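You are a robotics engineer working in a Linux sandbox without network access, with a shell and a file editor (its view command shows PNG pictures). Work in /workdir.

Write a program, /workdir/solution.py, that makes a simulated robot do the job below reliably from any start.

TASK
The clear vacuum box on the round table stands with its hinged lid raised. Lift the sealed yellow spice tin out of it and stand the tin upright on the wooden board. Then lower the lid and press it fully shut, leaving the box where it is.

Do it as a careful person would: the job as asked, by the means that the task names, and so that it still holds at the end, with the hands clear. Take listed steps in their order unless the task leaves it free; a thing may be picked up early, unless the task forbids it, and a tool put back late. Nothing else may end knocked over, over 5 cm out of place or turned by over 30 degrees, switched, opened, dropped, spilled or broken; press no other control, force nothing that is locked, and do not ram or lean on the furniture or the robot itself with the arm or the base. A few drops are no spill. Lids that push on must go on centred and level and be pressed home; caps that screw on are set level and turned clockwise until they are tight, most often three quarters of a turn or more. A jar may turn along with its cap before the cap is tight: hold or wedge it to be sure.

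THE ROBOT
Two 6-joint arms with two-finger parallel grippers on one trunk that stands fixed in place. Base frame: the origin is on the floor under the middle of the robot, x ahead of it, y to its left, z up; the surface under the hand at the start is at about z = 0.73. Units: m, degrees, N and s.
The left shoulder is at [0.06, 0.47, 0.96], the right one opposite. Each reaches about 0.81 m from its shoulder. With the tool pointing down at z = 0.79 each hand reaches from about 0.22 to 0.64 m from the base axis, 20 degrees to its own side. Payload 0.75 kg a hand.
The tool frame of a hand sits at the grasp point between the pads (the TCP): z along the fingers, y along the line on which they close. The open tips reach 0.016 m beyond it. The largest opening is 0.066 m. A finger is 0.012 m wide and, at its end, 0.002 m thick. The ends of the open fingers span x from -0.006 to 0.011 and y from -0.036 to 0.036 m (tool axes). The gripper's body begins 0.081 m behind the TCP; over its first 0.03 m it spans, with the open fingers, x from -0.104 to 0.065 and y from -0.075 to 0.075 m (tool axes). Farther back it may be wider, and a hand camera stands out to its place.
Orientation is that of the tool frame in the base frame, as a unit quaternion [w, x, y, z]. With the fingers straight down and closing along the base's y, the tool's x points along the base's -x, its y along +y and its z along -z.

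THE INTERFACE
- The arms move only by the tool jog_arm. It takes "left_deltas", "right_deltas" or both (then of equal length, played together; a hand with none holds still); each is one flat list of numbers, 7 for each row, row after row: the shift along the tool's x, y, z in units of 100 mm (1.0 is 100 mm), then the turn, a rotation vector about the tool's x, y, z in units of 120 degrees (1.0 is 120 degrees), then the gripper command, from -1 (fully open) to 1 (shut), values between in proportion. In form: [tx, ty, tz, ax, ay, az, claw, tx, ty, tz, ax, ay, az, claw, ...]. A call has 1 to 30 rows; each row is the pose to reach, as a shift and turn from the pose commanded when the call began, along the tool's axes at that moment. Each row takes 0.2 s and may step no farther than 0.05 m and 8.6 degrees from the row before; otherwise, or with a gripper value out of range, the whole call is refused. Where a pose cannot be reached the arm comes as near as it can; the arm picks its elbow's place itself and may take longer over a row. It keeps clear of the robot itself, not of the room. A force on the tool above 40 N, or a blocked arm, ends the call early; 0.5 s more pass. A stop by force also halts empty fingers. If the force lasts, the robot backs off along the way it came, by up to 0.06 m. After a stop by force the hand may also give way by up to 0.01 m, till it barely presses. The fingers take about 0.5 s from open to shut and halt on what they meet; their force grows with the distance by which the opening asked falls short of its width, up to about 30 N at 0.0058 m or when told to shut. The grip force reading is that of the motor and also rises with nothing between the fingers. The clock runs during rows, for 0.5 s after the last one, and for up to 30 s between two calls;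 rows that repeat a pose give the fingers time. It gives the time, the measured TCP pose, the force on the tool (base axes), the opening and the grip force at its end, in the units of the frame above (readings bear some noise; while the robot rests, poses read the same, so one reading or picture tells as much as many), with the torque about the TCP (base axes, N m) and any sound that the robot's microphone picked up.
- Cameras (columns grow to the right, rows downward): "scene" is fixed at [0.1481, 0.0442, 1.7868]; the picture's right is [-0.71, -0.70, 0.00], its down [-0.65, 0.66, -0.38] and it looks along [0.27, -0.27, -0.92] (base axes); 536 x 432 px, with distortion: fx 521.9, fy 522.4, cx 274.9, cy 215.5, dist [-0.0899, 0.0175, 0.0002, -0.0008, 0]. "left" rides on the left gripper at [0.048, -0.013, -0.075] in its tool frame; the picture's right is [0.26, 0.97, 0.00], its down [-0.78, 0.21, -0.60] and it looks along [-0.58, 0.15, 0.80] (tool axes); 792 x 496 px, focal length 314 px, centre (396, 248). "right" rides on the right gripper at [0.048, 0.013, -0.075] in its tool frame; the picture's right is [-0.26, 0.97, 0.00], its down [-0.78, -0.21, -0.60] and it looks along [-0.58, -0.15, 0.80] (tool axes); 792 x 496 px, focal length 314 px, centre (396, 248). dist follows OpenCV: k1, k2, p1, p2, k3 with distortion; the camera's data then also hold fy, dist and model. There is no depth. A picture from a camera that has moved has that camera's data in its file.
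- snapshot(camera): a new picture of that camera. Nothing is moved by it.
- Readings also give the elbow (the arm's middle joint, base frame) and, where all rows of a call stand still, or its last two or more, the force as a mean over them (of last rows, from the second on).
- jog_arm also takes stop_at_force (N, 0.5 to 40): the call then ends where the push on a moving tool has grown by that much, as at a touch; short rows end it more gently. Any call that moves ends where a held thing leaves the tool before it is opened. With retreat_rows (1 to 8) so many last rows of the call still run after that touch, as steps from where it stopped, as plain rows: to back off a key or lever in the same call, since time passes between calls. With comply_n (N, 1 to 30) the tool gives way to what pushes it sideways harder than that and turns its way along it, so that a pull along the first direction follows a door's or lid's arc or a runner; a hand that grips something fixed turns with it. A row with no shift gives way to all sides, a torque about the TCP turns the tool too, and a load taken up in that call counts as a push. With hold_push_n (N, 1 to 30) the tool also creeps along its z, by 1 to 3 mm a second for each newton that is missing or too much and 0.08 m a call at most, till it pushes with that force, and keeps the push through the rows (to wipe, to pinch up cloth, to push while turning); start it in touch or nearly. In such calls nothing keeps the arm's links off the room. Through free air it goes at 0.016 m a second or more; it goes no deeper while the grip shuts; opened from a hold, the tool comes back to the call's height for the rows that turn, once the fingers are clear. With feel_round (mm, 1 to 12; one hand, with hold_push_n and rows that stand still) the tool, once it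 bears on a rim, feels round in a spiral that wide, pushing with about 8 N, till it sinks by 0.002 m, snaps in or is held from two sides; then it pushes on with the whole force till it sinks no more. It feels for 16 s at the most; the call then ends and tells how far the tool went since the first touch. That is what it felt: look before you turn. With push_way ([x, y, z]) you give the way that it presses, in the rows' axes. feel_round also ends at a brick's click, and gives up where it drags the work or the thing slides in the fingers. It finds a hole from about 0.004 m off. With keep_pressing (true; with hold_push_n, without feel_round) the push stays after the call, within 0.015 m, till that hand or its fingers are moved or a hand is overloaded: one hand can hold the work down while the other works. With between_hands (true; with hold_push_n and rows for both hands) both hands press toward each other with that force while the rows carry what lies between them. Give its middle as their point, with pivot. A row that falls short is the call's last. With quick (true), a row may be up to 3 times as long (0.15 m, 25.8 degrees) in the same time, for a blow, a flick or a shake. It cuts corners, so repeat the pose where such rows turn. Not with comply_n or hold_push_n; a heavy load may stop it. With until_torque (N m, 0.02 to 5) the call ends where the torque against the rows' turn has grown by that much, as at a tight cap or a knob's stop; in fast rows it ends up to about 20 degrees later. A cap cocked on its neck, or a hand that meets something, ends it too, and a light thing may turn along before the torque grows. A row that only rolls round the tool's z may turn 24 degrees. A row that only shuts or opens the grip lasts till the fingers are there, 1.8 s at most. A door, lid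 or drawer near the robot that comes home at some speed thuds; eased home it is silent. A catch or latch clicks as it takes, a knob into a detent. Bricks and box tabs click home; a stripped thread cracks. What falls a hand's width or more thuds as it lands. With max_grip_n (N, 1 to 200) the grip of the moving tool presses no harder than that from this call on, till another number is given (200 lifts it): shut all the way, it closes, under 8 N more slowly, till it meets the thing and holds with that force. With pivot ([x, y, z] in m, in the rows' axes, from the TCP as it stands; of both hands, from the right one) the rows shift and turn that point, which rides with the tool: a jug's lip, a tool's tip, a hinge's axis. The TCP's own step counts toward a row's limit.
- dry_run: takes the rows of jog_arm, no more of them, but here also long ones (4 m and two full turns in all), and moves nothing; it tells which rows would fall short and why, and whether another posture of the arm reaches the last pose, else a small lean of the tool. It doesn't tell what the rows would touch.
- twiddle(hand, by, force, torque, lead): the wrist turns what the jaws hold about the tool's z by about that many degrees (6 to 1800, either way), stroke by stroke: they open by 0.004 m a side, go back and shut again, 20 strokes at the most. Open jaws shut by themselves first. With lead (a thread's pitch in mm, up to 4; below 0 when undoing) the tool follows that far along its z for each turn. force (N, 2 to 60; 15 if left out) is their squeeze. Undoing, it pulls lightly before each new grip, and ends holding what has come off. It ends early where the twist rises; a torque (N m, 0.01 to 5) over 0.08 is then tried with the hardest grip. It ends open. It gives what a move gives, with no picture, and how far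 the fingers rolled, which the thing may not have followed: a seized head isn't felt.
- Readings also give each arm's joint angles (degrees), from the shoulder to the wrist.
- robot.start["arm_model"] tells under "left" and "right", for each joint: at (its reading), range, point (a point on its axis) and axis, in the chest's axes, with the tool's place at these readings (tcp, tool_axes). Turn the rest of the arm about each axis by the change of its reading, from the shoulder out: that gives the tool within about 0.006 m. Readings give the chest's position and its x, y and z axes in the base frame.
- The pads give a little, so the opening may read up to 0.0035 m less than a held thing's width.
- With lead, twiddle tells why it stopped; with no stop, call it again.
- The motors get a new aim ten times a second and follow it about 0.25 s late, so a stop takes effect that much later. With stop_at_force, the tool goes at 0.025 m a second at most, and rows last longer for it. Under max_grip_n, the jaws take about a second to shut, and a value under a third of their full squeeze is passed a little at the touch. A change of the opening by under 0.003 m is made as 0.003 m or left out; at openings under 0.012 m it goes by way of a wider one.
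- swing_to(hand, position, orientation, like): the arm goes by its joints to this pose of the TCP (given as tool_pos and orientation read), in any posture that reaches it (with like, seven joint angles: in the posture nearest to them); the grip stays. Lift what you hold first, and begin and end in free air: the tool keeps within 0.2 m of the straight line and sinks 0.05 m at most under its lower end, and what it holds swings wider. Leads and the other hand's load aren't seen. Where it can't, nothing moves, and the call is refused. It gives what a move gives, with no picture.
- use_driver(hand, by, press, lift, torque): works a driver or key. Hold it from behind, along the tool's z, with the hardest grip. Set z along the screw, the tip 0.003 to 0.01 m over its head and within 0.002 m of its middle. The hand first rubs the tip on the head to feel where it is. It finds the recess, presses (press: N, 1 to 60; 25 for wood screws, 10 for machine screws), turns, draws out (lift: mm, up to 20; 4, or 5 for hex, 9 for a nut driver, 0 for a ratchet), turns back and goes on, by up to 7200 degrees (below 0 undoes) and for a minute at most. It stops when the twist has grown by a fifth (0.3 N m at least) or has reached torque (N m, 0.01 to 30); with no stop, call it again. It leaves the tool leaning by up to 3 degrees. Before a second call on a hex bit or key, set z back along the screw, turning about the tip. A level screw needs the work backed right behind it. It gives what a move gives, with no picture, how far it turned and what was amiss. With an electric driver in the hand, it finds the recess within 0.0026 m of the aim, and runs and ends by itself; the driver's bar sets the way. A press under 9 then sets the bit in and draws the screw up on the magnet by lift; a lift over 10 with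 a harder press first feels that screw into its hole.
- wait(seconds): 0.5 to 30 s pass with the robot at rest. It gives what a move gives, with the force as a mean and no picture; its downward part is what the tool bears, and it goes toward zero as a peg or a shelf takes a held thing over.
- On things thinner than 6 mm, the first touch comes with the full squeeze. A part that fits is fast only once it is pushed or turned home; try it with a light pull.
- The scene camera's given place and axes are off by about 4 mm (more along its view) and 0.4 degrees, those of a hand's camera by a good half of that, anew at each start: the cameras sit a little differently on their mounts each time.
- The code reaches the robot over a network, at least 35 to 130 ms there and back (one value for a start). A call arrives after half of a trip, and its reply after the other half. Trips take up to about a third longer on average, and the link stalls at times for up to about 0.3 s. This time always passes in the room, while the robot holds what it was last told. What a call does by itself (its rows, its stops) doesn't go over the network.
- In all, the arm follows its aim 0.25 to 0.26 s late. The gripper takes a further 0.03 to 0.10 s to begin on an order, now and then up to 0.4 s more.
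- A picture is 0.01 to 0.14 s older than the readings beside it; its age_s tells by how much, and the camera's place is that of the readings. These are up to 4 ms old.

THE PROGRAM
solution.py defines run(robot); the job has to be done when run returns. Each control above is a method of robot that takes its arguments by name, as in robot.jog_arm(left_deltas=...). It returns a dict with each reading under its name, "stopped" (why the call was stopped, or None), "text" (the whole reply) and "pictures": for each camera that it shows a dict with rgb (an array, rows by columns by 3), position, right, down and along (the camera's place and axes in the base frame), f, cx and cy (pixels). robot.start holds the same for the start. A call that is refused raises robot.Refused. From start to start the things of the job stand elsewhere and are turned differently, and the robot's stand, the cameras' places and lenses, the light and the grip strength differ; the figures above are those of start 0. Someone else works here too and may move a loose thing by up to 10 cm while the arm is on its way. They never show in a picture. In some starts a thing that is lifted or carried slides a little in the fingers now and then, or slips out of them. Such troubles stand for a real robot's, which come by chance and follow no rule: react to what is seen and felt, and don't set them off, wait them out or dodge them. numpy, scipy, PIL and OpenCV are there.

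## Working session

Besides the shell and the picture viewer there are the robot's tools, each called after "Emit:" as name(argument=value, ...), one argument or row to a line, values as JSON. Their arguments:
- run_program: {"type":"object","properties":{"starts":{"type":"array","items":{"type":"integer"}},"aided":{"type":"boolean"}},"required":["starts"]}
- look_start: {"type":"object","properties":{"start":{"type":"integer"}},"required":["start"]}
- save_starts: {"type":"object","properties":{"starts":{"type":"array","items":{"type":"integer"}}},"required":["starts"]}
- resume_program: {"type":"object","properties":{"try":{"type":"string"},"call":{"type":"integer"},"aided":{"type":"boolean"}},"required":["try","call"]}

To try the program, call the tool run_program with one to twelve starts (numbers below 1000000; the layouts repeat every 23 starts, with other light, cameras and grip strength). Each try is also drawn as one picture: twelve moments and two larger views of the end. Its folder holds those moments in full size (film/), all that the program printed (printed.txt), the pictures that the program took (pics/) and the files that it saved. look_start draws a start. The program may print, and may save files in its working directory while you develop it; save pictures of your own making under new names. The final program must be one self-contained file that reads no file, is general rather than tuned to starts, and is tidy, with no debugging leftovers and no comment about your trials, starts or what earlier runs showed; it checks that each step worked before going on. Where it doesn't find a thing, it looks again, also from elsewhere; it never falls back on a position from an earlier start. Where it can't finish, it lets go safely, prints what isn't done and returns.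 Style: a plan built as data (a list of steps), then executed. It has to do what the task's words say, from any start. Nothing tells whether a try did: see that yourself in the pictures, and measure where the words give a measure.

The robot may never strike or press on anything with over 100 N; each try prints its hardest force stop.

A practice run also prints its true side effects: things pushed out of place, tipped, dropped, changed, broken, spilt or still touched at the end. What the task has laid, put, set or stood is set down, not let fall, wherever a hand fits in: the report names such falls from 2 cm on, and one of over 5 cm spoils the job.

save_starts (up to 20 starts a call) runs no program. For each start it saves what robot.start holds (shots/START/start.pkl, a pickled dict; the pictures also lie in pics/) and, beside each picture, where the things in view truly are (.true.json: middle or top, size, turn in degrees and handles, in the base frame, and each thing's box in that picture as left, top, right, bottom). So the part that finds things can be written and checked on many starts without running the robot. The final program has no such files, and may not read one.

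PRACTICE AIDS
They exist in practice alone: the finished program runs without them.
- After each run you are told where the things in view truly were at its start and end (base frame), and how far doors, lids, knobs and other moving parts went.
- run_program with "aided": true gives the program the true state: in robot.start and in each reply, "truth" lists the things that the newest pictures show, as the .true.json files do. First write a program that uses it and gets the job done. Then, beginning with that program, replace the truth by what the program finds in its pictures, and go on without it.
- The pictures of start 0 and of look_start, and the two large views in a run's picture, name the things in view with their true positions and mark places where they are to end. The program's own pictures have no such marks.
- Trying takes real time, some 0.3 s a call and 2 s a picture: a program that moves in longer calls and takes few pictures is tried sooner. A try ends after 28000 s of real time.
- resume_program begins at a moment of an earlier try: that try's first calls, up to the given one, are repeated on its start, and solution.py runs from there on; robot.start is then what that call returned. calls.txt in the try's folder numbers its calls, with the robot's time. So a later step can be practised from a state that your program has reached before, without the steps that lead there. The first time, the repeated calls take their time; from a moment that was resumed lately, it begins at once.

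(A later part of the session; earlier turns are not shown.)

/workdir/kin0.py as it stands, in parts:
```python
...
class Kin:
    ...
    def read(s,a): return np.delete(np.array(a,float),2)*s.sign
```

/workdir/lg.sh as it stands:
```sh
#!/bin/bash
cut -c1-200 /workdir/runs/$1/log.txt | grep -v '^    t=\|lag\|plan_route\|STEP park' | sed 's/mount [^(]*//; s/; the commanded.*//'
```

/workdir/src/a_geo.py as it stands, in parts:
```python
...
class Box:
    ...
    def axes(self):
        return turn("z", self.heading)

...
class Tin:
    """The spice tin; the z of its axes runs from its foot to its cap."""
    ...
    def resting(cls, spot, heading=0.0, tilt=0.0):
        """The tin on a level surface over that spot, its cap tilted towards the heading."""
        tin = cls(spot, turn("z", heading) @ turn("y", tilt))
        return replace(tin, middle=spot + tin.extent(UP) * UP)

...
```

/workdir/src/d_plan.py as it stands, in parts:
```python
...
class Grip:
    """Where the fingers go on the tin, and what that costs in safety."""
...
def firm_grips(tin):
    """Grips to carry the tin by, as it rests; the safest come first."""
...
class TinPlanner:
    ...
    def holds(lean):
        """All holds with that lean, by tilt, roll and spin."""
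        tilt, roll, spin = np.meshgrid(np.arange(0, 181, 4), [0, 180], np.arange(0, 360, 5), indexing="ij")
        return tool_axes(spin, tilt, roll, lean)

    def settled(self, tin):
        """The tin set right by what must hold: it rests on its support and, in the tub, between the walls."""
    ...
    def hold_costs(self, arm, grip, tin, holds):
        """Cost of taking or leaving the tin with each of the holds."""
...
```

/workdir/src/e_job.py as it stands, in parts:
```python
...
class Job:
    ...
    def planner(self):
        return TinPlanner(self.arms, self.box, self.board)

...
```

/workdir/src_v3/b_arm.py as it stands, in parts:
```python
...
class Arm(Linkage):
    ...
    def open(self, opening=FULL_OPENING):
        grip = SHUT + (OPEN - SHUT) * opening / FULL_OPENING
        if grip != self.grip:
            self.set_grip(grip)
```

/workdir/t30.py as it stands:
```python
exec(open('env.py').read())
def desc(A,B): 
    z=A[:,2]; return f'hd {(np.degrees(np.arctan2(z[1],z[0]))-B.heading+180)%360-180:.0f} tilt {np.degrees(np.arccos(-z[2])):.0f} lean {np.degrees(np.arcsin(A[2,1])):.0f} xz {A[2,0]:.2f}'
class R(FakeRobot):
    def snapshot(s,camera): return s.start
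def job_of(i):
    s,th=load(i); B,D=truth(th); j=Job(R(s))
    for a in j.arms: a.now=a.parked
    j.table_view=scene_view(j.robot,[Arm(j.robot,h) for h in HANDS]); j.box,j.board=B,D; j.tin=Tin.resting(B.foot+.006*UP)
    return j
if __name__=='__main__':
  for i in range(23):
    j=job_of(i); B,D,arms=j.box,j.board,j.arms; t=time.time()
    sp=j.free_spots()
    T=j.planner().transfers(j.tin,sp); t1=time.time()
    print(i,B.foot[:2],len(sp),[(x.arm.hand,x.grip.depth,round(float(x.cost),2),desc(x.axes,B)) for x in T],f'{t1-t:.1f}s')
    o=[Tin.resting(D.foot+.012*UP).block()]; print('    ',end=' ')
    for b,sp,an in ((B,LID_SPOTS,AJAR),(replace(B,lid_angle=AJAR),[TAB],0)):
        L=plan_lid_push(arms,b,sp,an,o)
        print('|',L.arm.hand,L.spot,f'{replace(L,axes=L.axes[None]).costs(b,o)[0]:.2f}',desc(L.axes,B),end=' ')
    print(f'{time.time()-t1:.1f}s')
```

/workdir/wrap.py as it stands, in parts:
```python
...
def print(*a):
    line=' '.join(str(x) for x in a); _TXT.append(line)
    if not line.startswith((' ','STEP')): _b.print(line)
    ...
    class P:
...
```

```bash
cd /workdir && for s in 210 217 229; do echo "== $s"; ./lg.sh 023_start$s | grep 'transfer\|planning for\|anew\|BOX\|STEP roll\|STEP draw\|STEP let go\|STEP dev' | cut -c1-190 | head -75; done
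```

```text
== 210
   planning for tin in box frame [-0.7, 0.1, 41.4] axis [0. 0. 1.], 3 spots
   transfer ('left', 0.022, (0.003, 0.004), 0.066, 0.2, 'hd -0 tilt 32 lean 0 xz -0.53', [261.5, -118.8, 777.0], [0.0, 0.0, 1.0]) (2.2s)
STEP dev drop
Planning anew after: lift the tin: DEV drop
   planning for tin in box frame [36.5, 33.3, 31.3] axis [-0.01  1.   -0.  ], 3 spots
   transfer ('left', 0.014, (0.004, 0.025), 0.06, 2.5, 'hd -10 tilt 33 lean 30 xz -0.20', [553.6, 14.4, 762.1], [-0.9, 0.5, -0.0]) (31.1s)
STEP draw the tin away from the tub's walls
   BOX [0.6, -0.035, 0.822] 89.4 [0.71, 0.7, 0.0]
Planning anew after: draw the tin away from the tub's walls: stopped in row 2 (left hand): the held thing left the tool
   planning for tin in box frame [37.2, 33.9, 30.0] axis [-0.01  1.    0.02], 3 spots
   transfer ('left', 0.035, (0.004, 0.025), 0.06, 2.46, 'hd 27 tilt 35 lean -28 xz -0.33', [555.9, 11.9, 762.6], [0.9, 0.5, 0.0]) (27.1s)
   BOX [0.606, -0.046, 0.822] 89.8 [0.75, 0.66, 0.0]
Planning anew after: grip the tin: the tin is not in the fingers
   BOX [0.605, -0.051, 0.822] 90.0 [0.79, 0.62, 0.0]
   planning for tin in box frame [12.0, 34.4, 32.4] axis [0.01 1.   0.  ], 3 spots
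   transfer ('left', 0.035, (np.float64(0.004), np.float64(0.016)), 0, 0.45, 'hd 14 tilt 39 lean -30 xz -0.38', [576.8, 42.4, 762.1], [0.0, 1.0, 0.0]) (28.4s)
STEP roll the tin away from the tub's wall
   planning for tin in box frame [-3.7, 34.9, 32.6] axis [ 0.01  1.   -0.  ], 3 spots
   transfer ('left', 0.05, (0.003, 0.012), 0.06, 5.51, 'hd 2 tilt 45 lean -45 xz -0.02', [426.7, -133.4, 768.4], [0.7, -0.6, 0.4]) (21.7s)
   BOX [0.614, -0.068, 0.822] 89.7 [0.81, 0.58, 0.0]
   BOX [0.615, -0.07, 0.822] 89.5 [0.81, 0.58, 0.0]
   BOX [0.615, -0.072, 0.822] 88.9 [0.82, 0.58, 0.0]
Planning anew after: line up with the tin: the tin is not as it was planned for
   planning for tin in box frame [11.0, 34.3, 32.1] axis [0.   1.   0.01], 3 spots
   transfer ('left', 0.035, (np.float64(0.004), np.float64(0.016)), 0, 0.36, 'hd 10 tilt 38 lean -37 xz -0.09', [576.0, 43.1, 762.3], [0.0, 1.0, 0.0]) (26.3s)
   BOX [0.617, -0.075, 0.822] 87.3 [0.82, 0.57, 0.0]
STEP roll the tin away from the tub's wall
   planning for tin in box frame [-5.3, 36.3, 32.9] axis [-0.09  1.    0.01], 3 spots
   transfer ('left', 0.04, (0.003, 0.012), 0.06, 4.21, 'hd -2 tilt 55 lean -55 xz 0.05', [412.5, -150.0, 768.4], [-0.5, -0.7, -0.4]) (16.7s)
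   BOX [0.623, -0.092, 0.822] 86.1 [0.85, 0.52, 0.0]
   BOX [0.623, -0.094, 0.822] 86.0 [0.86, 0.51, 0.0]
Planning anew after: line up with the tin: the tin is not as it was planned for
   planning for tin in box frame [2.8, 36.7, 32.4] axis [-0.18  0.98  0.08], 3 spots
   transfer ('left', 0.035, (np.float64(0.004), np.float64(0.016)), 0, 0.75, 'hd 19 tilt 40 lean -39 xz -0.10', [586.1, 27.4, 764.6], [-0.2, 1.0, 0.1]) (27.2s)
   BOX [0.624, -0.096, 0.822] 85.6 [0.86, 0.51, 0.0]
Planning anew after: hover over the tin: the tin is not as it was planned for
   planning for tin in box frame [-15.2, 28.1, 28.0] axis [-0.14  0.99  0.01], 3 spots
   transfer ('left', 0.012, (0.003, 0.012), 0.06, 5.61, 'hd 1 tilt 51 lean -51 xz 0.05', [412.5, -150.0, 768.4], [-0.2, 0.9, 0.4]) (24.6s)
Planning anew after: look at the tin: the tin is not as it was planned for
   planning for tin in box frame [11.6, 30.1, 43.0] axis [ 0.13 -0.99 -0.07], 3 spots
   transfer ('right', 0.02, (np.float64(0.004), np.float64(0.016)), 0, 1.43, 'hd 69 tilt 51 lean -31 xz 0.57', [586.8, 17.5, 764.5], [0.1, -1.0, -0.1]) (23.9s)
Planning anew after: look at the tin: the tin is not as it was planned for
   planning for tin in box frame [-18.2, 38.0, 30.4] axis [-0.14  0.99  0.05], 3 spots
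   transfer ('right', 0.05, (np.float64(0.004), np.float64(0.016)), 0, 0.91, 'hd 84 tilt 42 lean -31 xz -0.43', [608.7, 11.2, 763.7], [-0.1, 1.0, 0.0]) (24.4s)
STEP roll the tin away from the tub's wall
   planning for tin in box frame [9.9, 39.4, 31.4] axis [-0.15  0.99  0.01], 3 spots
   transfer None (30.8s)
Planning anew after: no arm can get a safe grip on the tin
   planning for tin in box frame [10.3, 39.8, 30.9] axis [-0.15  0.99  0.02], 3 spots
   transfer None (30.3s)
Planning anew after: no arm can get a safe grip on the tin
   planning for tin in box frame [10.4, 39.9, 30.7] axis [-0.15  0.99  0.02], 3 spots
   transfer None (26.2s)
Planning anew after: no arm can get a safe grip on the tin
   planning for tin in box frame [10.2, 39.8, 31.0] axis [-0.14  0.99  0.03], 3 spots
   transfer None (27.3s)
Planning anew after: no arm can get a safe grip on the tin
   planning for tin in box frame [10.4, 39.8, 30.6] axis [-0.15  0.99  0.02], 3 spots
   transfer None (26.8s)
Planning anew after: no arm can get a safe grip on the tin
   planning for tin in box frame [9.5, 39.5, 31.8] axis [-0.14  0.99  0.02], 3 spots
   transfer None (27.2s)
Planning anew after: no arm can get a safe grip on the tin
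   planning for tin in box frame [10.5, 39.8, 30.7] axis [-0.15  0.99  0.02], 3 spots
   transfer None (23.5s)
Planning anew after: no arm can get a safe grip on the tin
   planning for tin in box frame [10.2, 39.8, 31.0] axis [-0.15  0.99  0.02], 3 spots
   transfer None (25.9s)
Planning anew after: no arm can get a safe grip on the tin
   planning for tin in box frame [10.4, 39.7, 30.8] axis [-0.15  0.99  0.02], 3 spots
   transfer None (26.8s)
Planning anew after: no arm can get a safe grip on the tin
   planning for tin in box frame [10.3, 39.8, 31.0] axis [-0.15  0.99  0.02], 3 spots
   transfer None (24.6s)
Planning anew after: no arm can get a safe grip on the tin
== 217
   planning for tin in box frame [0.6, 0.6, 40.1] axis [0. 0. 1.], 3 spots
   transfer ('left', 0.022, (0.003, 0.004), 0.066, 0.29, 'hd -0 tilt 40 lean 0 xz -0.64', [319.5, -154.4, 777.0], [0.0, 0.0, 1.0]) (2.9s)
STEP dev drop
Planning anew after: lift the tin: DEV drop
   planning for tin in box frame [1.3, 25.5, 32.8] axis [0.05 1.   0.02], 3 spots
   transfer ('right', 0.058, (0.003, 0.012), 0.06, 5.34, 'hd 79 tilt 40 lean -7 xz -0.63', [445.0, -240.4, 756.0], [1.0, -0.0, 0.0]) (33.0s)
   BOX [0.625, -0.055, 0.822] 90.0 [0.7, 0.72, 0.0]
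   BOX [0.629, -0.057, 0.822] 90.0 [0.66, 0.75, 0.0]
   BOX [0.632, -0.056, 0.822] 90.0 [0.65, 0.76, 0.0]
Planning anew after: close in on the tin: the fingers do not get round the tin
   BOX [0.637, -0.061, 0.822] 90.0 [0.6, 0.8, 0.0]
   planning for tin in box frame [-0.0, 27.0, 32.6] axis [-0.02  1.    0.06], 3 spots
   transfer ('right', 0.058, (0.003, 0.012), 0.06, 4.67, 'hd 74 tilt 31 lean 9 xz 0.48', [400.8, -268.6, 756.0], [-1.0, 0.1, 0.0]) (17.4s)
Planning anew after: hover over the tin: the right arm cannot reach [ 0.555 -0.023  0.826]
   planning for tin in box frame [0.8, 26.8, 27.0] axis [ 0.03  1.   -0.03], 3 spots
   transfer ('right', 0.058, (0.003, 0.012), 0.06, 3.32, 'hd 69 tilt 26 lean -9 xz -0.40', [400.8, -268.6, 756.0], [-1.0, 0.1, 0.0]) (31.5s)
Planning anew after: close in on the tin: the fingers do not get round the tin
   planning for tin in box frame [-0.2, 26.1, 32.8] axis [0.01 1.   0.03], 3 spots
   transfer ('right', 0.058, (0.003, 0.012), 0.06, 5.33, 'hd 76 tilt 28 lean 7 xz 0.46', [400.6, -268.9, 756.0], [-1.0, 0.1, 0.0]) (24.0s)
Planning anew after: hover over the tin: the fingers do not line up with the tin
   planning for tin in box frame [-0.4, 26.2, 32.9] axis [0.01 1.   0.02], 3 spots
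   transfer ('right', 0.058, (0.003, 0.012), 0.06, 5.35, 'hd 75 tilt 28 lean 7 xz 0.46', [400.8, -269.1, 756.0], [-1.0, 0.1, 0.0]) (19.7s)
Planning anew after: close in on the tin: the fingers do not get round the tin
   planning for tin in box frame [-0.2, 26.5, 32.7] axis [0.   1.   0.04], 3 spots
   transfer ('right', 0.058, (0.003, 0.012), 0.06, 4.75, 'hd 68 tilt 31 lean -12 xz -0.46', [453.1, -239.6, 756.0], [-1.0, 0.2, 0.0]) (21.3s)
Planning anew after: close in on the tin: the fingers do not get round the tin
   planning for tin in box frame [-0.3, 25.9, 32.8] axis [0.02 1.   0.02], 3 spots
   transfer ('right', 0.058, (0.003, 0.012), 0.06, 5.72, 'hd 75 tilt 28 lean 7 xz 0.45', [453.4, -240.0, 756.0], [-1.0, 0.2, 0.0]) (22.3s)
   BOX [0.639, -0.061, 0.822] 90.0 [0.58, 0.81, 0.0]
Planning anew after: close in on the tin: the fingers do not get round the tin
   BOX [0.637, -0.062, 0.822] 90.0 [0.58, 0.82, 0.0]
   planning for tin in box frame [-0.5, 26.3, 32.7] axis [0.01 1.   0.03], 3 spots
   transfer ('right', 0.05, (np.float64(0.004), np.float64(0.016)), 0, 0.49, 'hd 67 tilt 40 lean -25 xz 0.49', [615.8, -0.6, 763.1], [0.0, 1.0, 0.0]) (24.3s)
STEP roll the tin away from the tub's wall
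   planning for tin in box frame [21.8, 26.0, 28.6] axis [-0.02  1.    0.02], 3 spots
   transfer ('right', 0.05, (np.float64(0.004), np.float64(0.016)), 0, 1.08, 'hd 59 tilt 49 lean -27 xz 0.60', [573.4, 28.7, 762.7], [-0.0, 1.0, 0.0]) (26.1s)
STEP roll the tin away from the tub's wall
   planning for tin in box frame [21.7, 25.9, 28.7] axis [-0.01  1.    0.01], 3 spots
   transfer ('right', 0.05, (np.float64(0.004), np.float64(0.016)), 0, 1.11, 'hd 58 tilt 49 lean -27 xz 0.60', [573.3, 28.8, 762.5], [-0.0, 1.0, 0.0]) (27.9s)
STEP roll the tin away from the tub's wall
   planning for tin in box frame [22.3, 25.8, 29.0] axis [0.   1.   0.01], 3 spots
   transfer ('right', 0.05, (np.float64(0.004), np.float64(0.016)), 0, 1.02, 'hd 59 tilt 47 lean -25 xz 0.59', [574.0, 28.9, 762.2], [0.0, 1.0, 0.0]) (24.8s)
STEP roll the tin away from the tub's wall
   planning for tin in box frame [21.9, 26.3, 28.7] axis [-0.02  1.    0.03], 3 spots
   transfer ('right', 0.05, (np.float64(0.004), np.float64(0.016)), 0, 1.09, 'hd 61 tilt 48 lean -29 xz 0.57', [573.2, 28.7, 763.0], [-0.0, 1.0, 0.0]) (27.7s)
STEP roll the tin away from the tub's wall
   planning for tin in box frame [-33.9, 26.0, 33.3] axis [0.24 0.97 0.01], 3 spots
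   transfer ('right', 0.05, (np.float64(0.004), np.float64(0.016)), 0, 1.5, 'hd 82 tilt 37 lean 33 xz 0.26', [605.3, -7.8, 762.4], [0.2, 1.0, 0.0]) (20.0s)
STEP roll the tin away from the tub's wall
   planning for tin in box frame [-8.6, 26.4, 31.7] axis [ 0.33  0.94 -0.02], 3 spots
   transfer ('right', 0.05, (np.float64(0.004), np.float64(0.016)), 0, 0.76, 'hd 66 tilt 40 lean -17 xz 0.57', [618.7, -22.4, 762.6], [0.3, 0.9, -0.0]) (17.7s)
STEP roll the tin away from the tub's wall
   planning for tin in box frame [34.1, 21.2, 26.2] axis [-0.28  0.96 -0.03], 3 spots
   transfer ('right', 0.05, (np.float64(0.004), np.float64(0.016)), 0, 1.37, 'hd 45 tilt 41 lean 41 xz -0.06', [569.3, 8.9, 763.0], [-0.3, 1.0, -0.0]) (20.4s)
STEP roll the tin away from the tub's wall
   planning for tin in box frame [30.8, 23.4, 29.4] axis [-0.3   0.96  0.01], 3 spots
   transfer ('right', 0.05, (np.float64(0.004), np.float64(0.016)), 0, 1.96, 'hd 51 tilt 41 lean -35 xz 0.30', [570.4, 10.3, 762.3], [-0.3, 1.0, 0.0]) (23.0s)
STEP roll the tin away from the tub's wall
   planning for tin in box frame [18.5, 21.5, 28.9] axis [-0.28  0.96 -0.  ], 3 spots
   transfer ('right', 0.05, (np.float64(0.004), np.float64(0.016)), 0, 1.41, 'hd 44 tilt 44 lean -11 xz -0.66', [561.9, 15.0, 762.1], [-0.3, 1.0, -0.0]) (22.0s)
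STEP roll the tin away from the tub's wall
   planning for tin in box frame [8.1, 20.6, 29.7] axis [-0.29  0.96 -0.02], 3 spots
   transfer ('left', 0.035, (np.float64(0.004), np.float64(0.016)), 0, 0.78, 'hd -7 tilt 40 lean 37 xz -0.21', [577.4, 11.3, 762.6], [-0.3, 1.0, -0.0]) (22.3s)
STEP roll the tin away from the tub's wall
   planning for tin in box frame [-7.3, 15.7, 30.8] axis [-0.3   0.95 -0.01], 3 spots
   transfer ('right', 0.058, (0.003, 0.012), 0.06, 3.83, 'hd 74 tilt 31 lean 18 xz 0.41', [400.6, -269.5, 756.0], [-1.0, 0.2, 0.0]) (15.3s)
Planning anew after: close in on the tin: the fingers do not get round the tin
   BOX [0.632, -0.062, 0.822] 90.0 [0.53, 0.85, 0.0]
   planning for tin in box frame [-7.2, 17.7, 30.3] axis [-0.28  0.96 -0.01], 2 spots
   transfer ('right', 0.035, (np.float64(0.004), np.float64(0.016)), 0, 0.28, 'hd 71 tilt 33 lean -30 xz -0.20', [600.0, -0.2, 762.5], [-0.3, 1.0, -0.0]) (21.7s)
STEP roll the tin away from the tub's wall
   planning for tin in box frame [-2.9, 19.7, 30.1] axis [-0.28  0.96 -0.02], 2 spots
   transfer ('right', 0.058, (0.003, 0.012), 0.06, 3.31, 'hd 65 tilt 29 lean 20 xz 0.34', [438.7, -248.2, 756.0], [-1.0, 0.2, 0.0]) (19.4s)
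Planning anew after: close in on the tin: the fingers do not get round the tin
   BOX [0.63, -0.063, 0.822] 89.0 [0.52, 0.85, 0.0]
== 229
   planning for tin in box frame [-0.6, 0.1, 41.5] axis [0. 0. 1.], 3 spots
   transfer ('right', 0.012, (0.003, 0.004), 0.066, 0.44, 'hd 62 tilt 25 lean -8 xz 0.40', [412.9, -348.6, 777.0], [0.0, 0.0, 1.0]) (2.6s)
Planning anew after: hover over the tin: the tin is not as it was planned for
   planning for tin in box frame [21.8, 50.9, 41.2] axis [0. 0. 1.], 3 spots
   transfer ('right', 0.012, (0.003, 0.004), 0.066, 1.09, 'hd 53 tilt 49 lean -8 xz -0.74', [412.9, -348.6, 777.0], [0.0, 0.0, 1.0]) (5.7s)
STEP dev drop
Planning anew after: lift the tin: DEV drop
   BOX [0.629, -0.134, 0.822] 81.1 [0.69, 0.73, 0.0]
   planning for tin in box frame [-9.0, 26.7, 31.1] axis [-0.22  0.98 -0.01], 3 spots
   transfer ('right', 0.05, (np.float64(0.004), np.float64(0.016)), 0, 0.73, 'hd 40 tilt 36 lean -35 xz 0.03', [560.5, -48.2, 762.4], [-0.2, 1.0, -0.0]) (26.0s)
STEP roll the tin away from the tub's wall
   planning for tin in box frame [-7.8, 29.1, 28.6] axis [-0.23  0.97 -0.  ], 3 spots
   transfer ('right', 0.05, (np.float64(0.004), np.float64(0.016)), 0, 0.69, 'hd 41 tilt 37 lean -37 xz 0.04', [563.0, -47.3, 762.1], [-0.2, 1.0, -0.0]) (24.2s)
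STEP roll the tin away from the tub's wall
   planning for tin in box frame [-25.7, 24.2, 31.0] axis [-0.22  0.97  0.  ], 3 spots
   transfer ('right', 0.035, (np.float64(0.004), np.float64(0.016)), 0, 0.89, 'hd 59 tilt 28 lean -27 xz -0.13', [588.1, -62.8, 762.1], [-0.2, 1.0, 0.0]) (18.7s)
STEP roll the tin away from the tub's wall
   planning for tin in box frame [27.8, 36.8, 29.8] axis [-0.22  0.98 -0.01], 3 spots
   transfer ('right', 0.02, (np.float64(0.004), np.float64(0.016)), 0, 0.93, 'hd 48 tilt 52 lean -39 xz 0.48', [594.3, -66.0, 762.5], [-0.2, 1.0, -0.0]) (18.5s)
STEP roll the tin away from the tub's wall
   planning for tin in box frame [30.0, 37.4, 29.9] axis [-0.24  0.97  0.01], 3 spots
   transfer ('right', 0.035, (np.float64(0.004), np.float64(0.016)), 0, 1.95, 'hd 47 tilt 47 lean -47 xz 0.03', [573.0, -54.5, 762.4], [-0.2, 1.0, 0.0]) (22.3s)
STEP roll the tin away from the tub's wall
   BOX [0.599, -0.132, 0.822] 80.8 [0.77, 0.64, 0.0]
   planning for tin in box frame [28.7, 37.6, 32.3] axis [-0.2   0.98 -0.02], 3 spots
   transfer ('right', 0.02, (np.float64(0.004), np.float64(0.016)), 0, 0.97, 'hd 47 tilt 51 lean -39 xz 0.46', [573.2, -61.5, 762.8], [-0.2, 1.0, -0.0]) (25.2s)
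STEP roll the tin away from the tub's wall
   planning for tin in box frame [25.2, 36.5, 29.7] axis [-0.2   0.98  0.02], 3 spots
   transfer ('right', 0.02, (np.float64(0.004), np.float64(0.016)), 0, 1.01, 'hd 51 tilt 52 lean -41 xz 0.44', [570.1, -59.5, 762.5], [-0.2, 1.0, 0.0]) (25.4s)
STEP roll the tin away from the tub's wall
   planning for tin in box frame [17.9, 35.1, 30.9] axis [-0.14  0.99 -0.03], 3 spots
   transfer ('right', 0.058, (0.003, 0.012), 0.06, 5.6, 'hd 32 tilt 32 lean -30 xz -0.18', [571.5, -342.6, 756.0], [0.8, -0.6, 0.0]) (23.7s)
Planning anew after: look at the tin: the tin is not as it was planned for
   planning for tin in box frame [19.6, 39.3, 29.3] axis [-0.18  0.98 -0.01], 3 spots
   transfer ('right', 0.05, (np.float64(0.004), np.float64(0.016)), 0, 1.35, 'hd 36 tilt 40 lean -39 xz 0.07', [548.8, -36.7, 762.2], [-0.2, 1.0, -0.0]) (33.8s)
STEP roll the tin away from the tub's wall
   planning for tin in box frame [-13.5, 32.0, 29.2] axis [-0.13  0.99 -0.04], 3 spots
   transfer ('right', 0.02, (0.003, 0.012), 0.06, 5.9, 'hd 40 tilt 50 lean -46 xz -0.27', [571.4, -342.6, 756.0], [0.8, -0.6, 0.0]) (26.6s)
Planning anew after: look at the tin: the tin is not as it was planned for
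   planning for tin in box frame [-11.1, 33.6, 30.2] axis [-0.19  0.98  0.  ], 3 spots
   transfer ('right', 0.05, (np.float64(0.004), np.float64(0.016)), 0, 1.3, 'hd 43 tilt 40 lean -40 xz 0.01', [602.0, -79.8, 762.1], [-0.2, 1.0, 0.0]) (32.9s)
STEP roll the tin away from the tub's wall
   planning for tin in box frame [21.8, 38.3, 29.8] axis [-0.57  0.82 -0.03], 3 spots
   transfer ('right', 0.012, (0.003, 0.012), 0.06, 3.73, 'hd 54 tilt 28 lean -26 xz -0.13', [555.1, -284.6, 756.0], [0.8, -0.6, 0.0]) (22.7s)
Planning anew after: close in on the tin: the fingers do not get round the tin
   BOX [0.607, -0.153, 0.822] 76.8 [0.72, 0.7, 0.0]
   planning for tin in box frame [-24.6, 8.0, 31.1] axis [-0.51  0.86  0.03], 2 spots
   transfer ('right', 0.035, (np.float64(0.004), np.float64(0.016)), 0, 0.94, 'hd 39 tilt 26 lean -24 xz 0.13', [587.8, -94.4, 763.1], [-0.5, 0.9, 0.0]) (18.4s)
STEP roll the tin away from the tub's wall
   planning for tin in box frame [5.7, 27.5, 31.1] axis [-0.5   0.86  0.03], 2 spots
   transfer ('right', 0.035, (np.float64(0.004), np.float64(0.016)), 0, 0.35, 'hd 48 tilt 36 lean -36 xz 0.10', [596.2, -94.8, 763.1], [-0.5, 0.9, 0.0]) (18.3s)
STEP roll the tin away from the tub's wall
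   planning for tin in box frame [21.4, 37.5, 29.4] axis [-0.52  0.85  0.03], 2 spots
   transfer ('right', 0.03, (0.003, 0.012), 0.06, 4.57, 'hd 38 tilt 29 lean -29 xz -0.06', [562.3, -367.7, 756.0], [0.0, -1.0, 0.0]) (21.8s)
Planning anew after: close in on the tin: the fingers do not get round the tin
   planning for tin in box frame [21.7, 37.2, 30.0] axis [-0.51  0.86  0.  ], 2 spots
   transfer ('right', 0.035, (np.float64(0.004), np.float64(0.016)), 0, 0.6, 'hd 33 tilt 41 lean -26 xz 0.49', [567.3, -86.9, 762.1], [-0.5, 0.9, 0.0]) (22.0s)
STEP roll the tin away from the tub's wall
   planning for tin in box frame [14.1, 32.8, 31.3] axis [-0.51  0.86  0.02], 2 spots
   transfer ('right', 0.03, (0.003, 0.012), 0.06, 3.82, 'hd 38 tilt 27 lean 26 xz 0.05', [562.4, -367.5, 756.0], [0.0, -1.0, 0.0]) (18.1s)
Planning anew after: close in on the tin: the fingers do not get round the tin
   planning for tin in box frame [10.3, 30.7, 29.1] axis [-0.53  0.85  0.04], 2 spots
   transfer ('right', 0.04, (0.003, 0.012), 0.06, 4.64, 'hd 32 tilt 27 lean 27 xz 0.01', [562.4, -367.4, 756.0], [0.0, -1.0, 0.0]) (21.9s)
   BOX [0.607, -0.152, 0.822] 82.5 [0.71, 0.7, 0.0]
   BOX [0.606, -0.152, 0.822] 55.6 [0.71, 0.7, 0.0]
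STEP let go of the tin
   planning for tin in box frame [202.2, -167.6, 24.8] axis [-0.07 -1.   -0.01], 1 spots
   transfer ('right', 0.03, (0.003, 0.006), 0.066, 0.16, 'hd 84 tilt 47 lean 2 xz 0.73', [412.9, -348.5, 777.0], [0.0, 0.0, 1.0]) (1.4s)
STEP let go of the tin
   BOX [0.606, -0.152, 0.822] 26.0 [0.71, 0.7, 0.0]
   BOX [0.606, -0.152, 0.822] 6.6 [0.71, 0.7, 0.0]
   BOX [0.606, -0.152, 0.822] -0.0 [0.71, 0.7, 0.0]
```

```bash
cd /workdir && cat > t53.py <<'E'
exec(open('t30.py').read().split("if __name__")[0])
def take(P,tin,grips):
    b=(9.9,'-')
    for g in grips:
        for a in P.arms:
            if g.cost>=b[0]: continue
            c=P.hold_costs(a,g,tin,P.holds(g.lean)).min()+g.cost
            if c<b[0]: b=(c,a.hand[0])
    return b
for i in map(int,sys.argv[1].split(',')):
    j=job_of(i); P=j.planner(); B=j.box
    for ang in eval(sys.argv[2]):
        print('layout',i,'axis angle from box x',ang,' rows y, cols x = -35..35; firm | skew25 | skew38')
        for y in (-44,-22,0,22,44):
            row=[[],[],[]]
            for x in (-35,-18,0,18,35):
                tin=P.settled(Tin.resting(B.foot+B.axes@[x/1e3,y/1e3,0],B.heading+ang,90))
                sets=[firm_grips(tin),[Grip(0,d,s*25,(.004,0,.02),.066) for d in (.035,.024,.046) for s in (1,-1)],[Grip(0,d,s*38,(.004,0,.03),.066) for d in (.035,) for s in (1,-1)]]
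                for r,g in zip(row,sets): c,a=take(P,tin,g); r.append(f'{a}{c:.1f}')
            print(f'{y:4d}',' | '.join(' '.join(r) for r in row),flush=True)
E
(python3 t53.py 10,22,1 "(90,)" > o1.txt &  python3 t53.py 3,15,16 "(90,)" > o2.txt; wait); cat o1.txt o2.txt
```

```text
layout 10 axis angle from box x 90  rows y, cols x = -35..35; firm | skew25 | skew38
 -44 r4.4 l4.3 r2.2 r2.7 r8.2 | r5.7 r4.5 r3.0 r3.0 r3.0 | l4.8 l5.4 l4.1 l6.5 l4.7
 -22 r5.5 l4.5 r2.2 r2.5 l9.0 | r5.7 r3.2 r2.5 r1.4 r2.7 | l4.8 r3.2 r3.2 r3.2 r3.3
   0 -9.9 l4.3 r2.4 r2.9 l9.0 | r5.6 r3.1 r2.4 r1.9 r4.5 | l4.8 r3.1 r2.4 r2.2 r3.7
  22 -9.9 l4.2 r4.3 r7.1 l8.0 | -9.9 r3.3 r2.8 r2.7 r5.5 | r1.7 r0.7 r0.6 r1.4 l4.7
  44 -9.9 l3.8 r4.5 -9.9 l7.9 | -9.9 l4.5 r2.2 r2.7 l6.7 | l4.8 r2.3 r2.3 r3.6 l5.3
layout 22 axis angle from box x 90  rows y, cols x = -35..35; firm | skew25 | skew38
 -44 r4.4 r3.3 r1.9 r1.2 r5.0 | r4.9 r3.9 r1.3 r0.9 r1.1 | l5.0 l5.6 r2.8 r2.4 r1.9
 -22 r5.5 r3.4 r1.8 r1.3 r6.6 | r4.8 r2.9 r1.1 r0.9 r1.0 | r2.5 r0.8 r0.6 r0.5 r0.4
   0 -9.9 r3.9 r1.9 r1.4 r8.1 | r5.5 r2.9 r1.1 r0.8 r1.3 | r2.2 r0.6 r0.4 r0.4 r0.4
  22 -9.9 l4.2 r2.0 r1.8 r9.4 | -9.9 r3.3 r1.3 r0.8 r1.4 | r1.1 r0.4 r0.3 r0.4 r0.6
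  44 -9.9 l4.2 r2.3 r2.4 r9.3 | -9.9 r3.9 r2.3 r0.9 r1.9 | r1.2 r0.4 r0.3 r0.3 r0.7
layout 1 axis angle from box x 90  rows y, cols x = -35..35; firm | skew25 | skew38
 -44 r4.4 l3.2 l1.8 l0.9 l4.5 | r4.9 l3.1 l0.9 l0.7 l0.8 | l1.7 l0.4 l0.2 l0.3 l0.3
 -22 r5.5 l3.2 l1.8 l0.9 l4.5 | r4.9 r2.9 l0.9 l0.7 l0.8 | l2.1 l0.5 l0.3 l0.3 l0.3
   0 -9.9 l3.2 l1.8 l0.9 l4.5 | r5.6 r2.9 l0.9 l0.7 l0.8 | r2.2 l0.6 l0.3 l0.3 l0.3
  22 -9.9 l3.2 l1.8 l0.9 l4.5 | l8.4 r2.9 l0.9 l0.7 l0.8 | r1.1 r0.4 l0.3 l0.3 l0.3
  44 -9.9 l3.2 l1.8 l0.9 l4.5 | -9.9 r2.9 l0.9 l0.7 l0.8 | r1.2 r0.4 l0.3 l0.3 l0.3
layout 3 axis angle from box x 90  rows y, cols x = -35..35; firm | skew25 | skew38
 -44 r4.4 l4.7 r2.2 r2.7 l5.7 | r5.7 r4.4 r3.0 l1.9 l1.0 | l4.8 l5.3 l1.5 l1.2 l0.5
 -22 r5.5 l4.9 r2.2 r2.7 l5.7 | r5.7 r3.2 r2.5 l1.9 l1.0 | l4.8 r3.3 l1.4 l1.3 l0.4
   0 -9.9 l4.3 r2.4 r3.0 l5.8 | r5.6 r3.1 r2.4 l1.9 l1.0 | l4.8 r3.2 l1.4 l1.2 l0.4
  22 -9.9 l4.2 r4.3 l4.3 l6.2 | -9.9 r3.3 r2.8 l1.9 l1.0 | r1.7 r0.7 r0.7 l1.1 l0.4
  44 -9.9 l3.9 r4.5 l4.4 l6.3 | -9.9 l4.5 r2.2 l2.0 l1.1 | l4.8 r3.1 l1.5 l1.1 l0.5
layout 15 axis angle from box x 90  rows y, cols x = -35..35; firm | skew25 | skew38
 -44 r4.4 l4.3 r2.2 r2.7 l6.4 | r5.7 r4.4 r3.0 r3.0 l2.3 | l4.8 l5.3 l2.4 l2.7 l0.7
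 -22 r5.5 l4.5 r2.2 r2.7 l6.4 | r5.7 r3.2 r2.5 r2.6 l2.3 | l4.8 r3.2 l2.4 l2.7 l0.7
   0 -9.9 l4.3 r2.4 r2.9 l6.4 | r5.6 r3.1 r2.4 r1.9 l2.3 | l4.8 r3.1 l2.4 r2.3 l0.7
  22 -9.9 l4.2 r4.3 r6.5 l6.4 | -9.9 r3.3 r2.8 r2.7 l2.3 | r1.7 r0.7 r0.6 r1.4 l0.7
  44 -9.9 l3.8 r4.5 -9.9 l6.4 | -9.9 l4.5 r2.2 r2.7 l2.3 | l4.8 r3.1 r2.3 l2.7 l0.9
layout 16 axis angle from box x 90  rows y, cols x = -35..35; firm | skew25 | skew38
 -44 r4.4 l3.2 l1.8 l0.9 l4.5 | l5.2 l2.3 l0.9 l0.7 l1.0 | l1.1 l0.3 l0.2 l0.3 l0.4
 -22 r6.2 l3.2 l1.8 l0.9 l4.5 | l5.2 l2.9 l0.9 l0.7 l1.0 | l1.0 l0.4 l0.2 l0.3 l0.3
   0 -9.9 l3.2 l1.8 l0.9 l4.5 | l5.5 l2.9 l0.9 l0.7 l1.0 | l2.1 l0.5 l0.3 l0.3 l0.3
  22 -9.9 l3.2 l1.8 l0.9 l4.5 | l7.1 l2.9 l0.9 l0.7 l0.9 | l1.0 l0.3 l0.2 l0.3 l0.3
  44 -9.9 l3.2 l1.8 l0.9 l4.4 | l8.0 l2.9 l0.9 l0.7 l0.9 | l1.1 l0.3 l0.2 l0.3 l0.3
```

```bash
cd /workdir && awk '/STEP roll/{n++} n>=2&&n<=3' runs/023_start217/log.txt | cut -c1-170 | head -75; grep -B12 -m2 'STEP roll' runs/023_start217/log.txt | cut -c1-170 | tail -13
```

```text
STEP roll the tin away from the tub's wall
    t=874.7 right at [554.3, -40.2, 834.6] F [6.0, 6.0, -8.0] o 0.0 g 20.3 slack 9
    t=876.5 right at [585.6, -27.3, 805.7] F [-13.0, -13.0, 6.0] o 0.0 g 20.3 slack 10
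    t=877.2 right at [586.2, -27.3, 805.8] F [-9.0, -13.0, 6.0] o 0.0 g 20.1 slack 10
    t=878.0 right at [586.2, -28.8, 804.5] F [2.0, 0.0, 2.0] o 0.0 g 20.4 slack 10
    t=879.0 right at [589.1, -26.8, 801.2] F [-12.0, -13.0, 6.0] o 0.0 g 20.0 slack 10
      lag [-0.7, 0.4, 1.1]
    t=880.0 right at [592.6, -24.9, 797.2] F [-11.0, -14.0, 7.0] o 0.0 g 19.9 slack 10
      lag [-0.8, 0.6, 1.6]
    t=881.0 right at [597.9, -23.5, 796.8] F [-13.0, -13.0, 8.0] o 0.0 g 20.4 slack 10
      lag [1.0, 0.4, 5.6]
    t=882.0 right at [602.5, -20.2, 796.4] F [-12.0, -13.0, 9.0] o 0.0 g 20.1 slack 10
      lag [2.0, 2.0, 9.7]
    t=885.4 right at [560.8, 1.7, 782.6] F [14.0, 12.0, -8.0] o 0.0 g 20.9 slack 10
STEP park the left arm
STEP park the right arm
    t=888.0 right at [556.8, -0.7, 876.9] F [1.0, 1.0, -9.0] o 0.0 g 21.2 slack 20
   plan_route: 0.79 m, joints [85. 73. 34. 40. 72. 89.], z 0.882..1.139 (0.4s)
    t=898.8 right at [245.2, -593.6, 1139.5] F [9.0, -5.0, 8.0] o 0.0 g 20.7 slack 16
STEP survey the table
   scene 62 ([0.608, -0.01, 0.761], 90)
   find_box: 0.80 [581.7, -8.3] -35.3 (0.9s)
   search_tin: 1.31 [617.2, 1.1, 754.8] [0.6, 0.8, 0.05] (3.4s)
   find_board: 0.75 [319.6, -154.5] -55.0 (0.6s)
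STEP park the right arm
STEP look into the tub
   plan_route: 0.77 m, joints [74. 69. 42.  4. 50.  1.], z 0.912..1.145 (0.0s)
    t=913.1 left at [530.0, 41.3, 909.8] F [-18.0, 17.0, -1.0] o 66.0 g 0.0 slack 24
   view 63 mount 0.94 [5.7, 0.5, -4.8] ([0.608, -0.01, 0.761], 90)
   register: 90 0.72 shift [2.4, 5.0, 0.8] turn [0.0, 0.1, 0.0] (1.2s)
   tin 1.43 [614.4, 0.3, 758.7] [0.57, 0.82, 0.01]
   planning for tin in box frame [21.7, 25.9, 28.7] axis [-0.01  1.    0.01], 3 spots
   transfer ('right', 0.05, (np.float64(0.004), np.float64(0.016)), 0, 1.11, 'hd 58 tilt 49 lean -27 xz 0.60', [573.3, 28.8, 762.5], [-0.0, 1.0, 0.0]) (27.9s)
STEP park the left arm
   plan_route: 0.76 m, joints [74. 69. 42.  4. 50.  1.], z 0.924..1.147 (0.0s)
    t=951.4 left at [232.0, 593.6, 1147.3] F [8.0, 6.0, 7.0] o 66.0 g 0.0 slack 16
STEP look at the tin
   plan_route: 0.80 m, joints [80. 57.  7. 55. 82. 71.], z 0.889..1.141 (0.0s)
    t=961.7 right at [496.4, -67.1, 887.1] F [-9.0, -11.0, 4.0] o 0.0 g 20.5 slack 10
    t=963.5 right at [496.2, -65.9, 887.6] F [-7.0, -10.0, 5.0] o 66.0 g 0.1 slack 10
   view 64 mount 0.95 [-1.4, 1.1, -1.9] ([0.608, -0.01, 0.761], 90)
   register: 90 0.77 shift [15.8, -4.2, -7.3] turn [0.0, 0.6, 0.3] (0.9s)
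   tin 1.59 [613.8, 1.5, 759.6] [0.59, 0.81, 0.03]
STEP hover over the tin
    t=969.5 right at [552.9, -38.6, 833.9] F [-10.0, -13.0, 5.0] o 66.0 g 0.0 slack 10
   view 65 mount 0.95 [-1.4, 1.1, -1.9] ([0.608, -0.01, 0.761], 90)
   tin 1.57 [613.0, -0.7, 758.6] [0.59, 0.81, 0.03]
      miss at 0.065: [-0.1, 3.3, 0.5]
    t=973.6 right at [551.7, -41.8, 827.9] F [12.0, 15.0, -9.0] o 66.0 g 0.0 slack 10
    t=974.4 right at [553.4, -42.2, 830.0] F [1.0, -0.0, -9.0] o 66.0 g 0.1 slack 10
    t=975.2 right at [553.5, -41.4, 832.6] F [12.0, 12.0, -11.0] o 66.0 g 0.0 slack 10
   view 66 mount 0.95 [-1.3, 1.1, -1.8] ([0.608, -0.01, 0.761], 90)
   tin 1.57 [612.4, -0.7, 758.5] [0.58, 0.81, 0.03]
      miss at 0.065: [-1.0, 0.8, 0.4]
STEP roll the tin away from the tub's wall
    t=980.0 right at [553.4, -41.2, 834.0] F [9.0, 10.0, -9.0] o 0.0 g 21.8 slack 10
    t=981.6 right at [584.4, -28.5, 807.2] F [-12.0, -13.0, 6.0] o 0.0 g 22.0 slack 10
    t=982.4 right at [585.0, -28.6, 803.9] F [-10.0, -14.0, 7.0] o 0.0 g 21.9 slack 10
    t=983.3 right at [587.8, -27.8, 800.0] F [-13.0, -13.0, 7.0] o 0.0 g 22.0 slack 10
      lag [-0.6, -0.8, 0.7]
    t=984.3 right at [591.3, -25.0, 796.0] F [-14.0, -14.0, 7.0] o 0.0 g 22.2 slack 10
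      lag [-0.5, 0.5, 1.2]
    t=985.3 right at [595.6, -22.4, 795.8] F [-13.0, -14.0, 8.0] o 0.0 g 22.1 slack 10
      lag [0.4, 1.5, 5.6]
    t=986.3 right at [600.6, -19.8, 796.0] F [-12.0, -13.0, 9.0] o 0.0 g 21.6 slack 10
      lag [2.0, 2.6, 10.4]
    t=989.6 right at [559.6, 1.7, 782.9] F [9.0, 6.0, -6.0] o 0.0 g 22.1 slack 11
STEP park the left arm
STEP park the right arm
    t=992.2 right at [556.5, -1.7, 877.8] F [-0.0, 0.0, -9.0] o 0.0 g 22.0 slack 19
   plan_route: 0.79 m, joints [85. 73. 33. 42. 73. 87.], z 0.881..1.139 (0.3s)
    t=1002.7 right at [245.1, -594.6, 1139.8] F [9.0, -5.0, 7.0] o 0.0 g 21.3 slack 16
STEP survey the table
   scene 67 ([0.608, -0.01, 0.762], 90)
   find_box: 0.80 [581.6, -8.4] -35.3 (1.6s)
   register: 90 0.74 shift [16.5, -3.6, -7.0] turn [0.9, -1.0, 0.0] (0.8s)
   tin 1.58 [613.9, 1.3, 759.8] [0.58, 0.81, 0.03]
STEP hover over the tin
    t=864.9 right at [553.0, -38.8, 833.5] F [-11.0, -12.0, 5.0] o 65.6 g 0.0 slack 10
   view 60 mount 0.95 [-1.4, 1.1, -1.9] ([0.608, -0.01, 0.761], 90)
   tin 1.57 [614.9, -0.7, 759.9] [0.59, 0.81, 0.04]
      miss at 0.065: [1.6, 2.5, 1.0]
    t=868.8 right at [554.6, -42.0, 831.0] F [12.0, 14.0, -9.0] o 65.6 g 0.1 slack 10
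    t=869.6 right at [555.1, -40.8, 833.2] F [12.0, 14.0, -9.0] o 65.6 g 0.1 slack 10
   view 61 mount 0.95 [-1.4, 1.1, -1.9] ([0.608, -0.01, 0.761], 90)
   tin 1.54 [614.4, -0.7, 759.7] [0.59, 0.81, 0.03]
      miss at 0.065: [-0.7, 0.9, 0.1]
STEP roll the tin away from the tub's wall
```

```bash
cd /workdir && ./lg.sh 023_start217 | grep 'transfer\|planning for\|anew\|STEP draw\|STEP let go\|STEP grip' | cut -c1-190 | tail -32
```

```text
   planning for tin in box frame [21.7, 25.9, 28.7] axis [-0.01  1.    0.01], 3 spots
   transfer ('right', 0.05, (np.float64(0.004), np.float64(0.016)), 0, 1.11, 'hd 58 tilt 49 lean -27 xz 0.60', [573.3, 28.8, 762.5], [-0.0, 1.0, 0.0]) (27.9s)
   planning for tin in box frame [22.3, 25.8, 29.0] axis [0.   1.   0.01], 3 spots
   transfer ('right', 0.05, (np.float64(0.004), np.float64(0.016)), 0, 1.02, 'hd 59 tilt 47 lean -25 xz 0.59', [574.0, 28.9, 762.2], [0.0, 1.0, 0.0]) (24.8s)
   planning for tin in box frame [21.9, 26.3, 28.7] axis [-0.02  1.    0.03], 3 spots
   transfer ('right', 0.05, (np.float64(0.004), np.float64(0.016)), 0, 1.09, 'hd 61 tilt 48 lean -29 xz 0.57', [573.2, 28.7, 763.0], [-0.0, 1.0, 0.0]) (27.7s)
   planning for tin in box frame [-33.9, 26.0, 33.3] axis [0.24 0.97 0.01], 3 spots
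   transfer ('right', 0.05, (np.float64(0.004), np.float64(0.016)), 0, 1.5, 'hd 82 tilt 37 lean 33 xz 0.26', [605.3, -7.8, 762.4], [0.2, 1.0, 0.0]) (20.0s)
   planning for tin in box frame [-8.6, 26.4, 31.7] axis [ 0.33  0.94 -0.02], 3 spots
   transfer ('right', 0.05, (np.float64(0.004), np.float64(0.016)), 0, 0.76, 'hd 66 tilt 40 lean -17 xz 0.57', [618.7, -22.4, 762.6], [0.3, 0.9, -0.0]) (17.7s)
   planning for tin in box frame [34.1, 21.2, 26.2] axis [-0.28  0.96 -0.03], 3 spots
   transfer ('right', 0.05, (np.float64(0.004), np.float64(0.016)), 0, 1.37, 'hd 45 tilt 41 lean 41 xz -0.06', [569.3, 8.9, 763.0], [-0.3, 1.0, -0.0]) (20.4s)
   planning for tin in box frame [30.8, 23.4, 29.4] axis [-0.3   0.96  0.01], 3 spots
   transfer ('right', 0.05, (np.float64(0.004), np.float64(0.016)), 0, 1.96, 'hd 51 tilt 41 lean -35 xz 0.30', [570.4, 10.3, 762.3], [-0.3, 1.0, 0.0]) (23.0s)
   planning for tin in box frame [18.5, 21.5, 28.9] axis [-0.28  0.96 -0.  ], 3 spots
   transfer ('right', 0.05, (np.float64(0.004), np.float64(0.016)), 0, 1.41, 'hd 44 tilt 44 lean -11 xz -0.66', [561.9, 15.0, 762.1], [-0.3, 1.0, -0.0]) (22.0s)
   planning for tin in box frame [8.1, 20.6, 29.7] axis [-0.29  0.96 -0.02], 3 spots
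   transfer ('left', 0.035, (np.float64(0.004), np.float64(0.016)), 0, 0.78, 'hd -7 tilt 40 lean 37 xz -0.21', [577.4, 11.3, 762.6], [-0.3, 1.0, -0.0]) (22.3s)
   planning for tin in box frame [-7.3, 15.7, 30.8] axis [-0.3   0.95 -0.01], 3 spots
   transfer ('right', 0.058, (0.003, 0.012), 0.06, 3.83, 'hd 74 tilt 31 lean 18 xz 0.41', [400.6, -269.5, 756.0], [-1.0, 0.2, 0.0]) (15.3s)
Planning anew after: close in on the tin: the fingers do not get round the tin
   planning for tin in box frame [-7.2, 17.7, 30.3] axis [-0.28  0.96 -0.01], 2 spots
   transfer ('right', 0.035, (np.float64(0.004), np.float64(0.016)), 0, 0.28, 'hd 71 tilt 33 lean -30 xz -0.20', [600.0, -0.2, 762.5], [-0.3, 1.0, -0.0]) (21.7s)
   planning for tin in box frame [-2.9, 19.7, 30.1] axis [-0.28  0.96 -0.02], 2 spots
   transfer ('right', 0.058, (0.003, 0.012), 0.06, 3.31, 'hd 65 tilt 29 lean 20 xz 0.34', [438.7, -248.2, 756.0], [-1.0, 0.2, 0.0]) (19.4s)
Planning anew after: close in on the tin: the fingers do not get round the tin
   planning for tin in box frame [-2.7, 19.7, 30.4] axis [-0.28  0.96 -0.01], 2 spots
   transfer ('right', 0.035, (np.float64(0.004), np.float64(0.016)), 0, 0.3, 'hd 66 tilt 35 lean -34 xz -0.15', [602.9, -1.5, 762.5], [-0.3, 1.0, -0.0]) (21.9s)
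   planning for tin in box frame [9.5, 25.8, 29.6] axis [-0.28  0.96 -0.02], 2 spots
   transfer ('right', 0.058, (0.003, 0.012), 0.06, 3.46, 'hd 45 tilt 28 lean 25 xz 0.20', [438.2, -248.3, 756.0], [-1.0, 0.2, 0.0]) (23.5s)
STEP grip the tin
STEP let go of the tin
```

```bash
cd /workdir && ./lg.sh 023_start217 | tail -22; grep -c 'STEP survey' runs/023_start217/log.txt; ./lg.sh 023_start210 | grep -A3 'STEP survey' | grep 'find_box' | tail -12
```

```text
   view 128 ([0.586, -0.008, 0.761], 90)
   tin 1.21 [592.9, 2.3, 760.8] [0.24, 0.97, 0.02]
      miss at 0.065: [1.5, 1.4, -0.5]
STEP line up with the tin
   view 129 ([0.586, -0.008, 0.761], 90)
   tin 1.25 [593.7, 2.1, 760.9] [0.23, 0.97, 0.03]
      miss at 0.035: [-0.7, 0.6, 1.0]
STEP close in on the tin
   view 130 ([0.587, -0.008, 0.762], 90)
   follow 1.19 [594.0, 1.9, 762.2] [0.23, 0.97, 0.01]
      miss at 0: [-4.0, -1.5, 5.6]
STEP grip the tin
STEP lift the tin
STEP carry the tin
STEP check the board
   scene 131 ([0.428, -0.256, 0.832], 90)
   find_board: 0.76 [319.3, -154.2] -55.0 (0.6s)
STEP bring the tin down
STEP set the tin down
STEP let go of the tin
Not done: the tin does not stand on the board.
Not done: the lid is not shut.
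23
   find_box: 0.67 [584.0, -25.5] -58.6 (6.5s)
   find_box: 0.67 [584.1, -25.5] -58.6 (6.4s)
   find_box: 0.67 [584.2, -25.4] -58.6 (5.8s)
   find_box: 0.68 [583.5, -25.2] -58.4 (6.7s)
   find_box: 0.67 [584.2, -25.4] -58.7 (6.6s)
   find_box: 0.67 [584.1, -25.5] -58.6 (6.4s)
   find_box: 0.67 [584.1, -25.5] -58.5 (6.4s)
   find_box: 0.67 [584.0, -25.7] -58.6 (6.5s)
   find_box: 0.67 [584.4, -25.5] -58.6 (6.6s)
   find_box: 0.67 [584.2, -25.4] -58.6 (7.0s)
   find_box: 0.67 [584.1, -25.5] -58.6 (7.1s)
   find_box: 0.80 [584.7, -27.3] -59.2 (1.0s)
```

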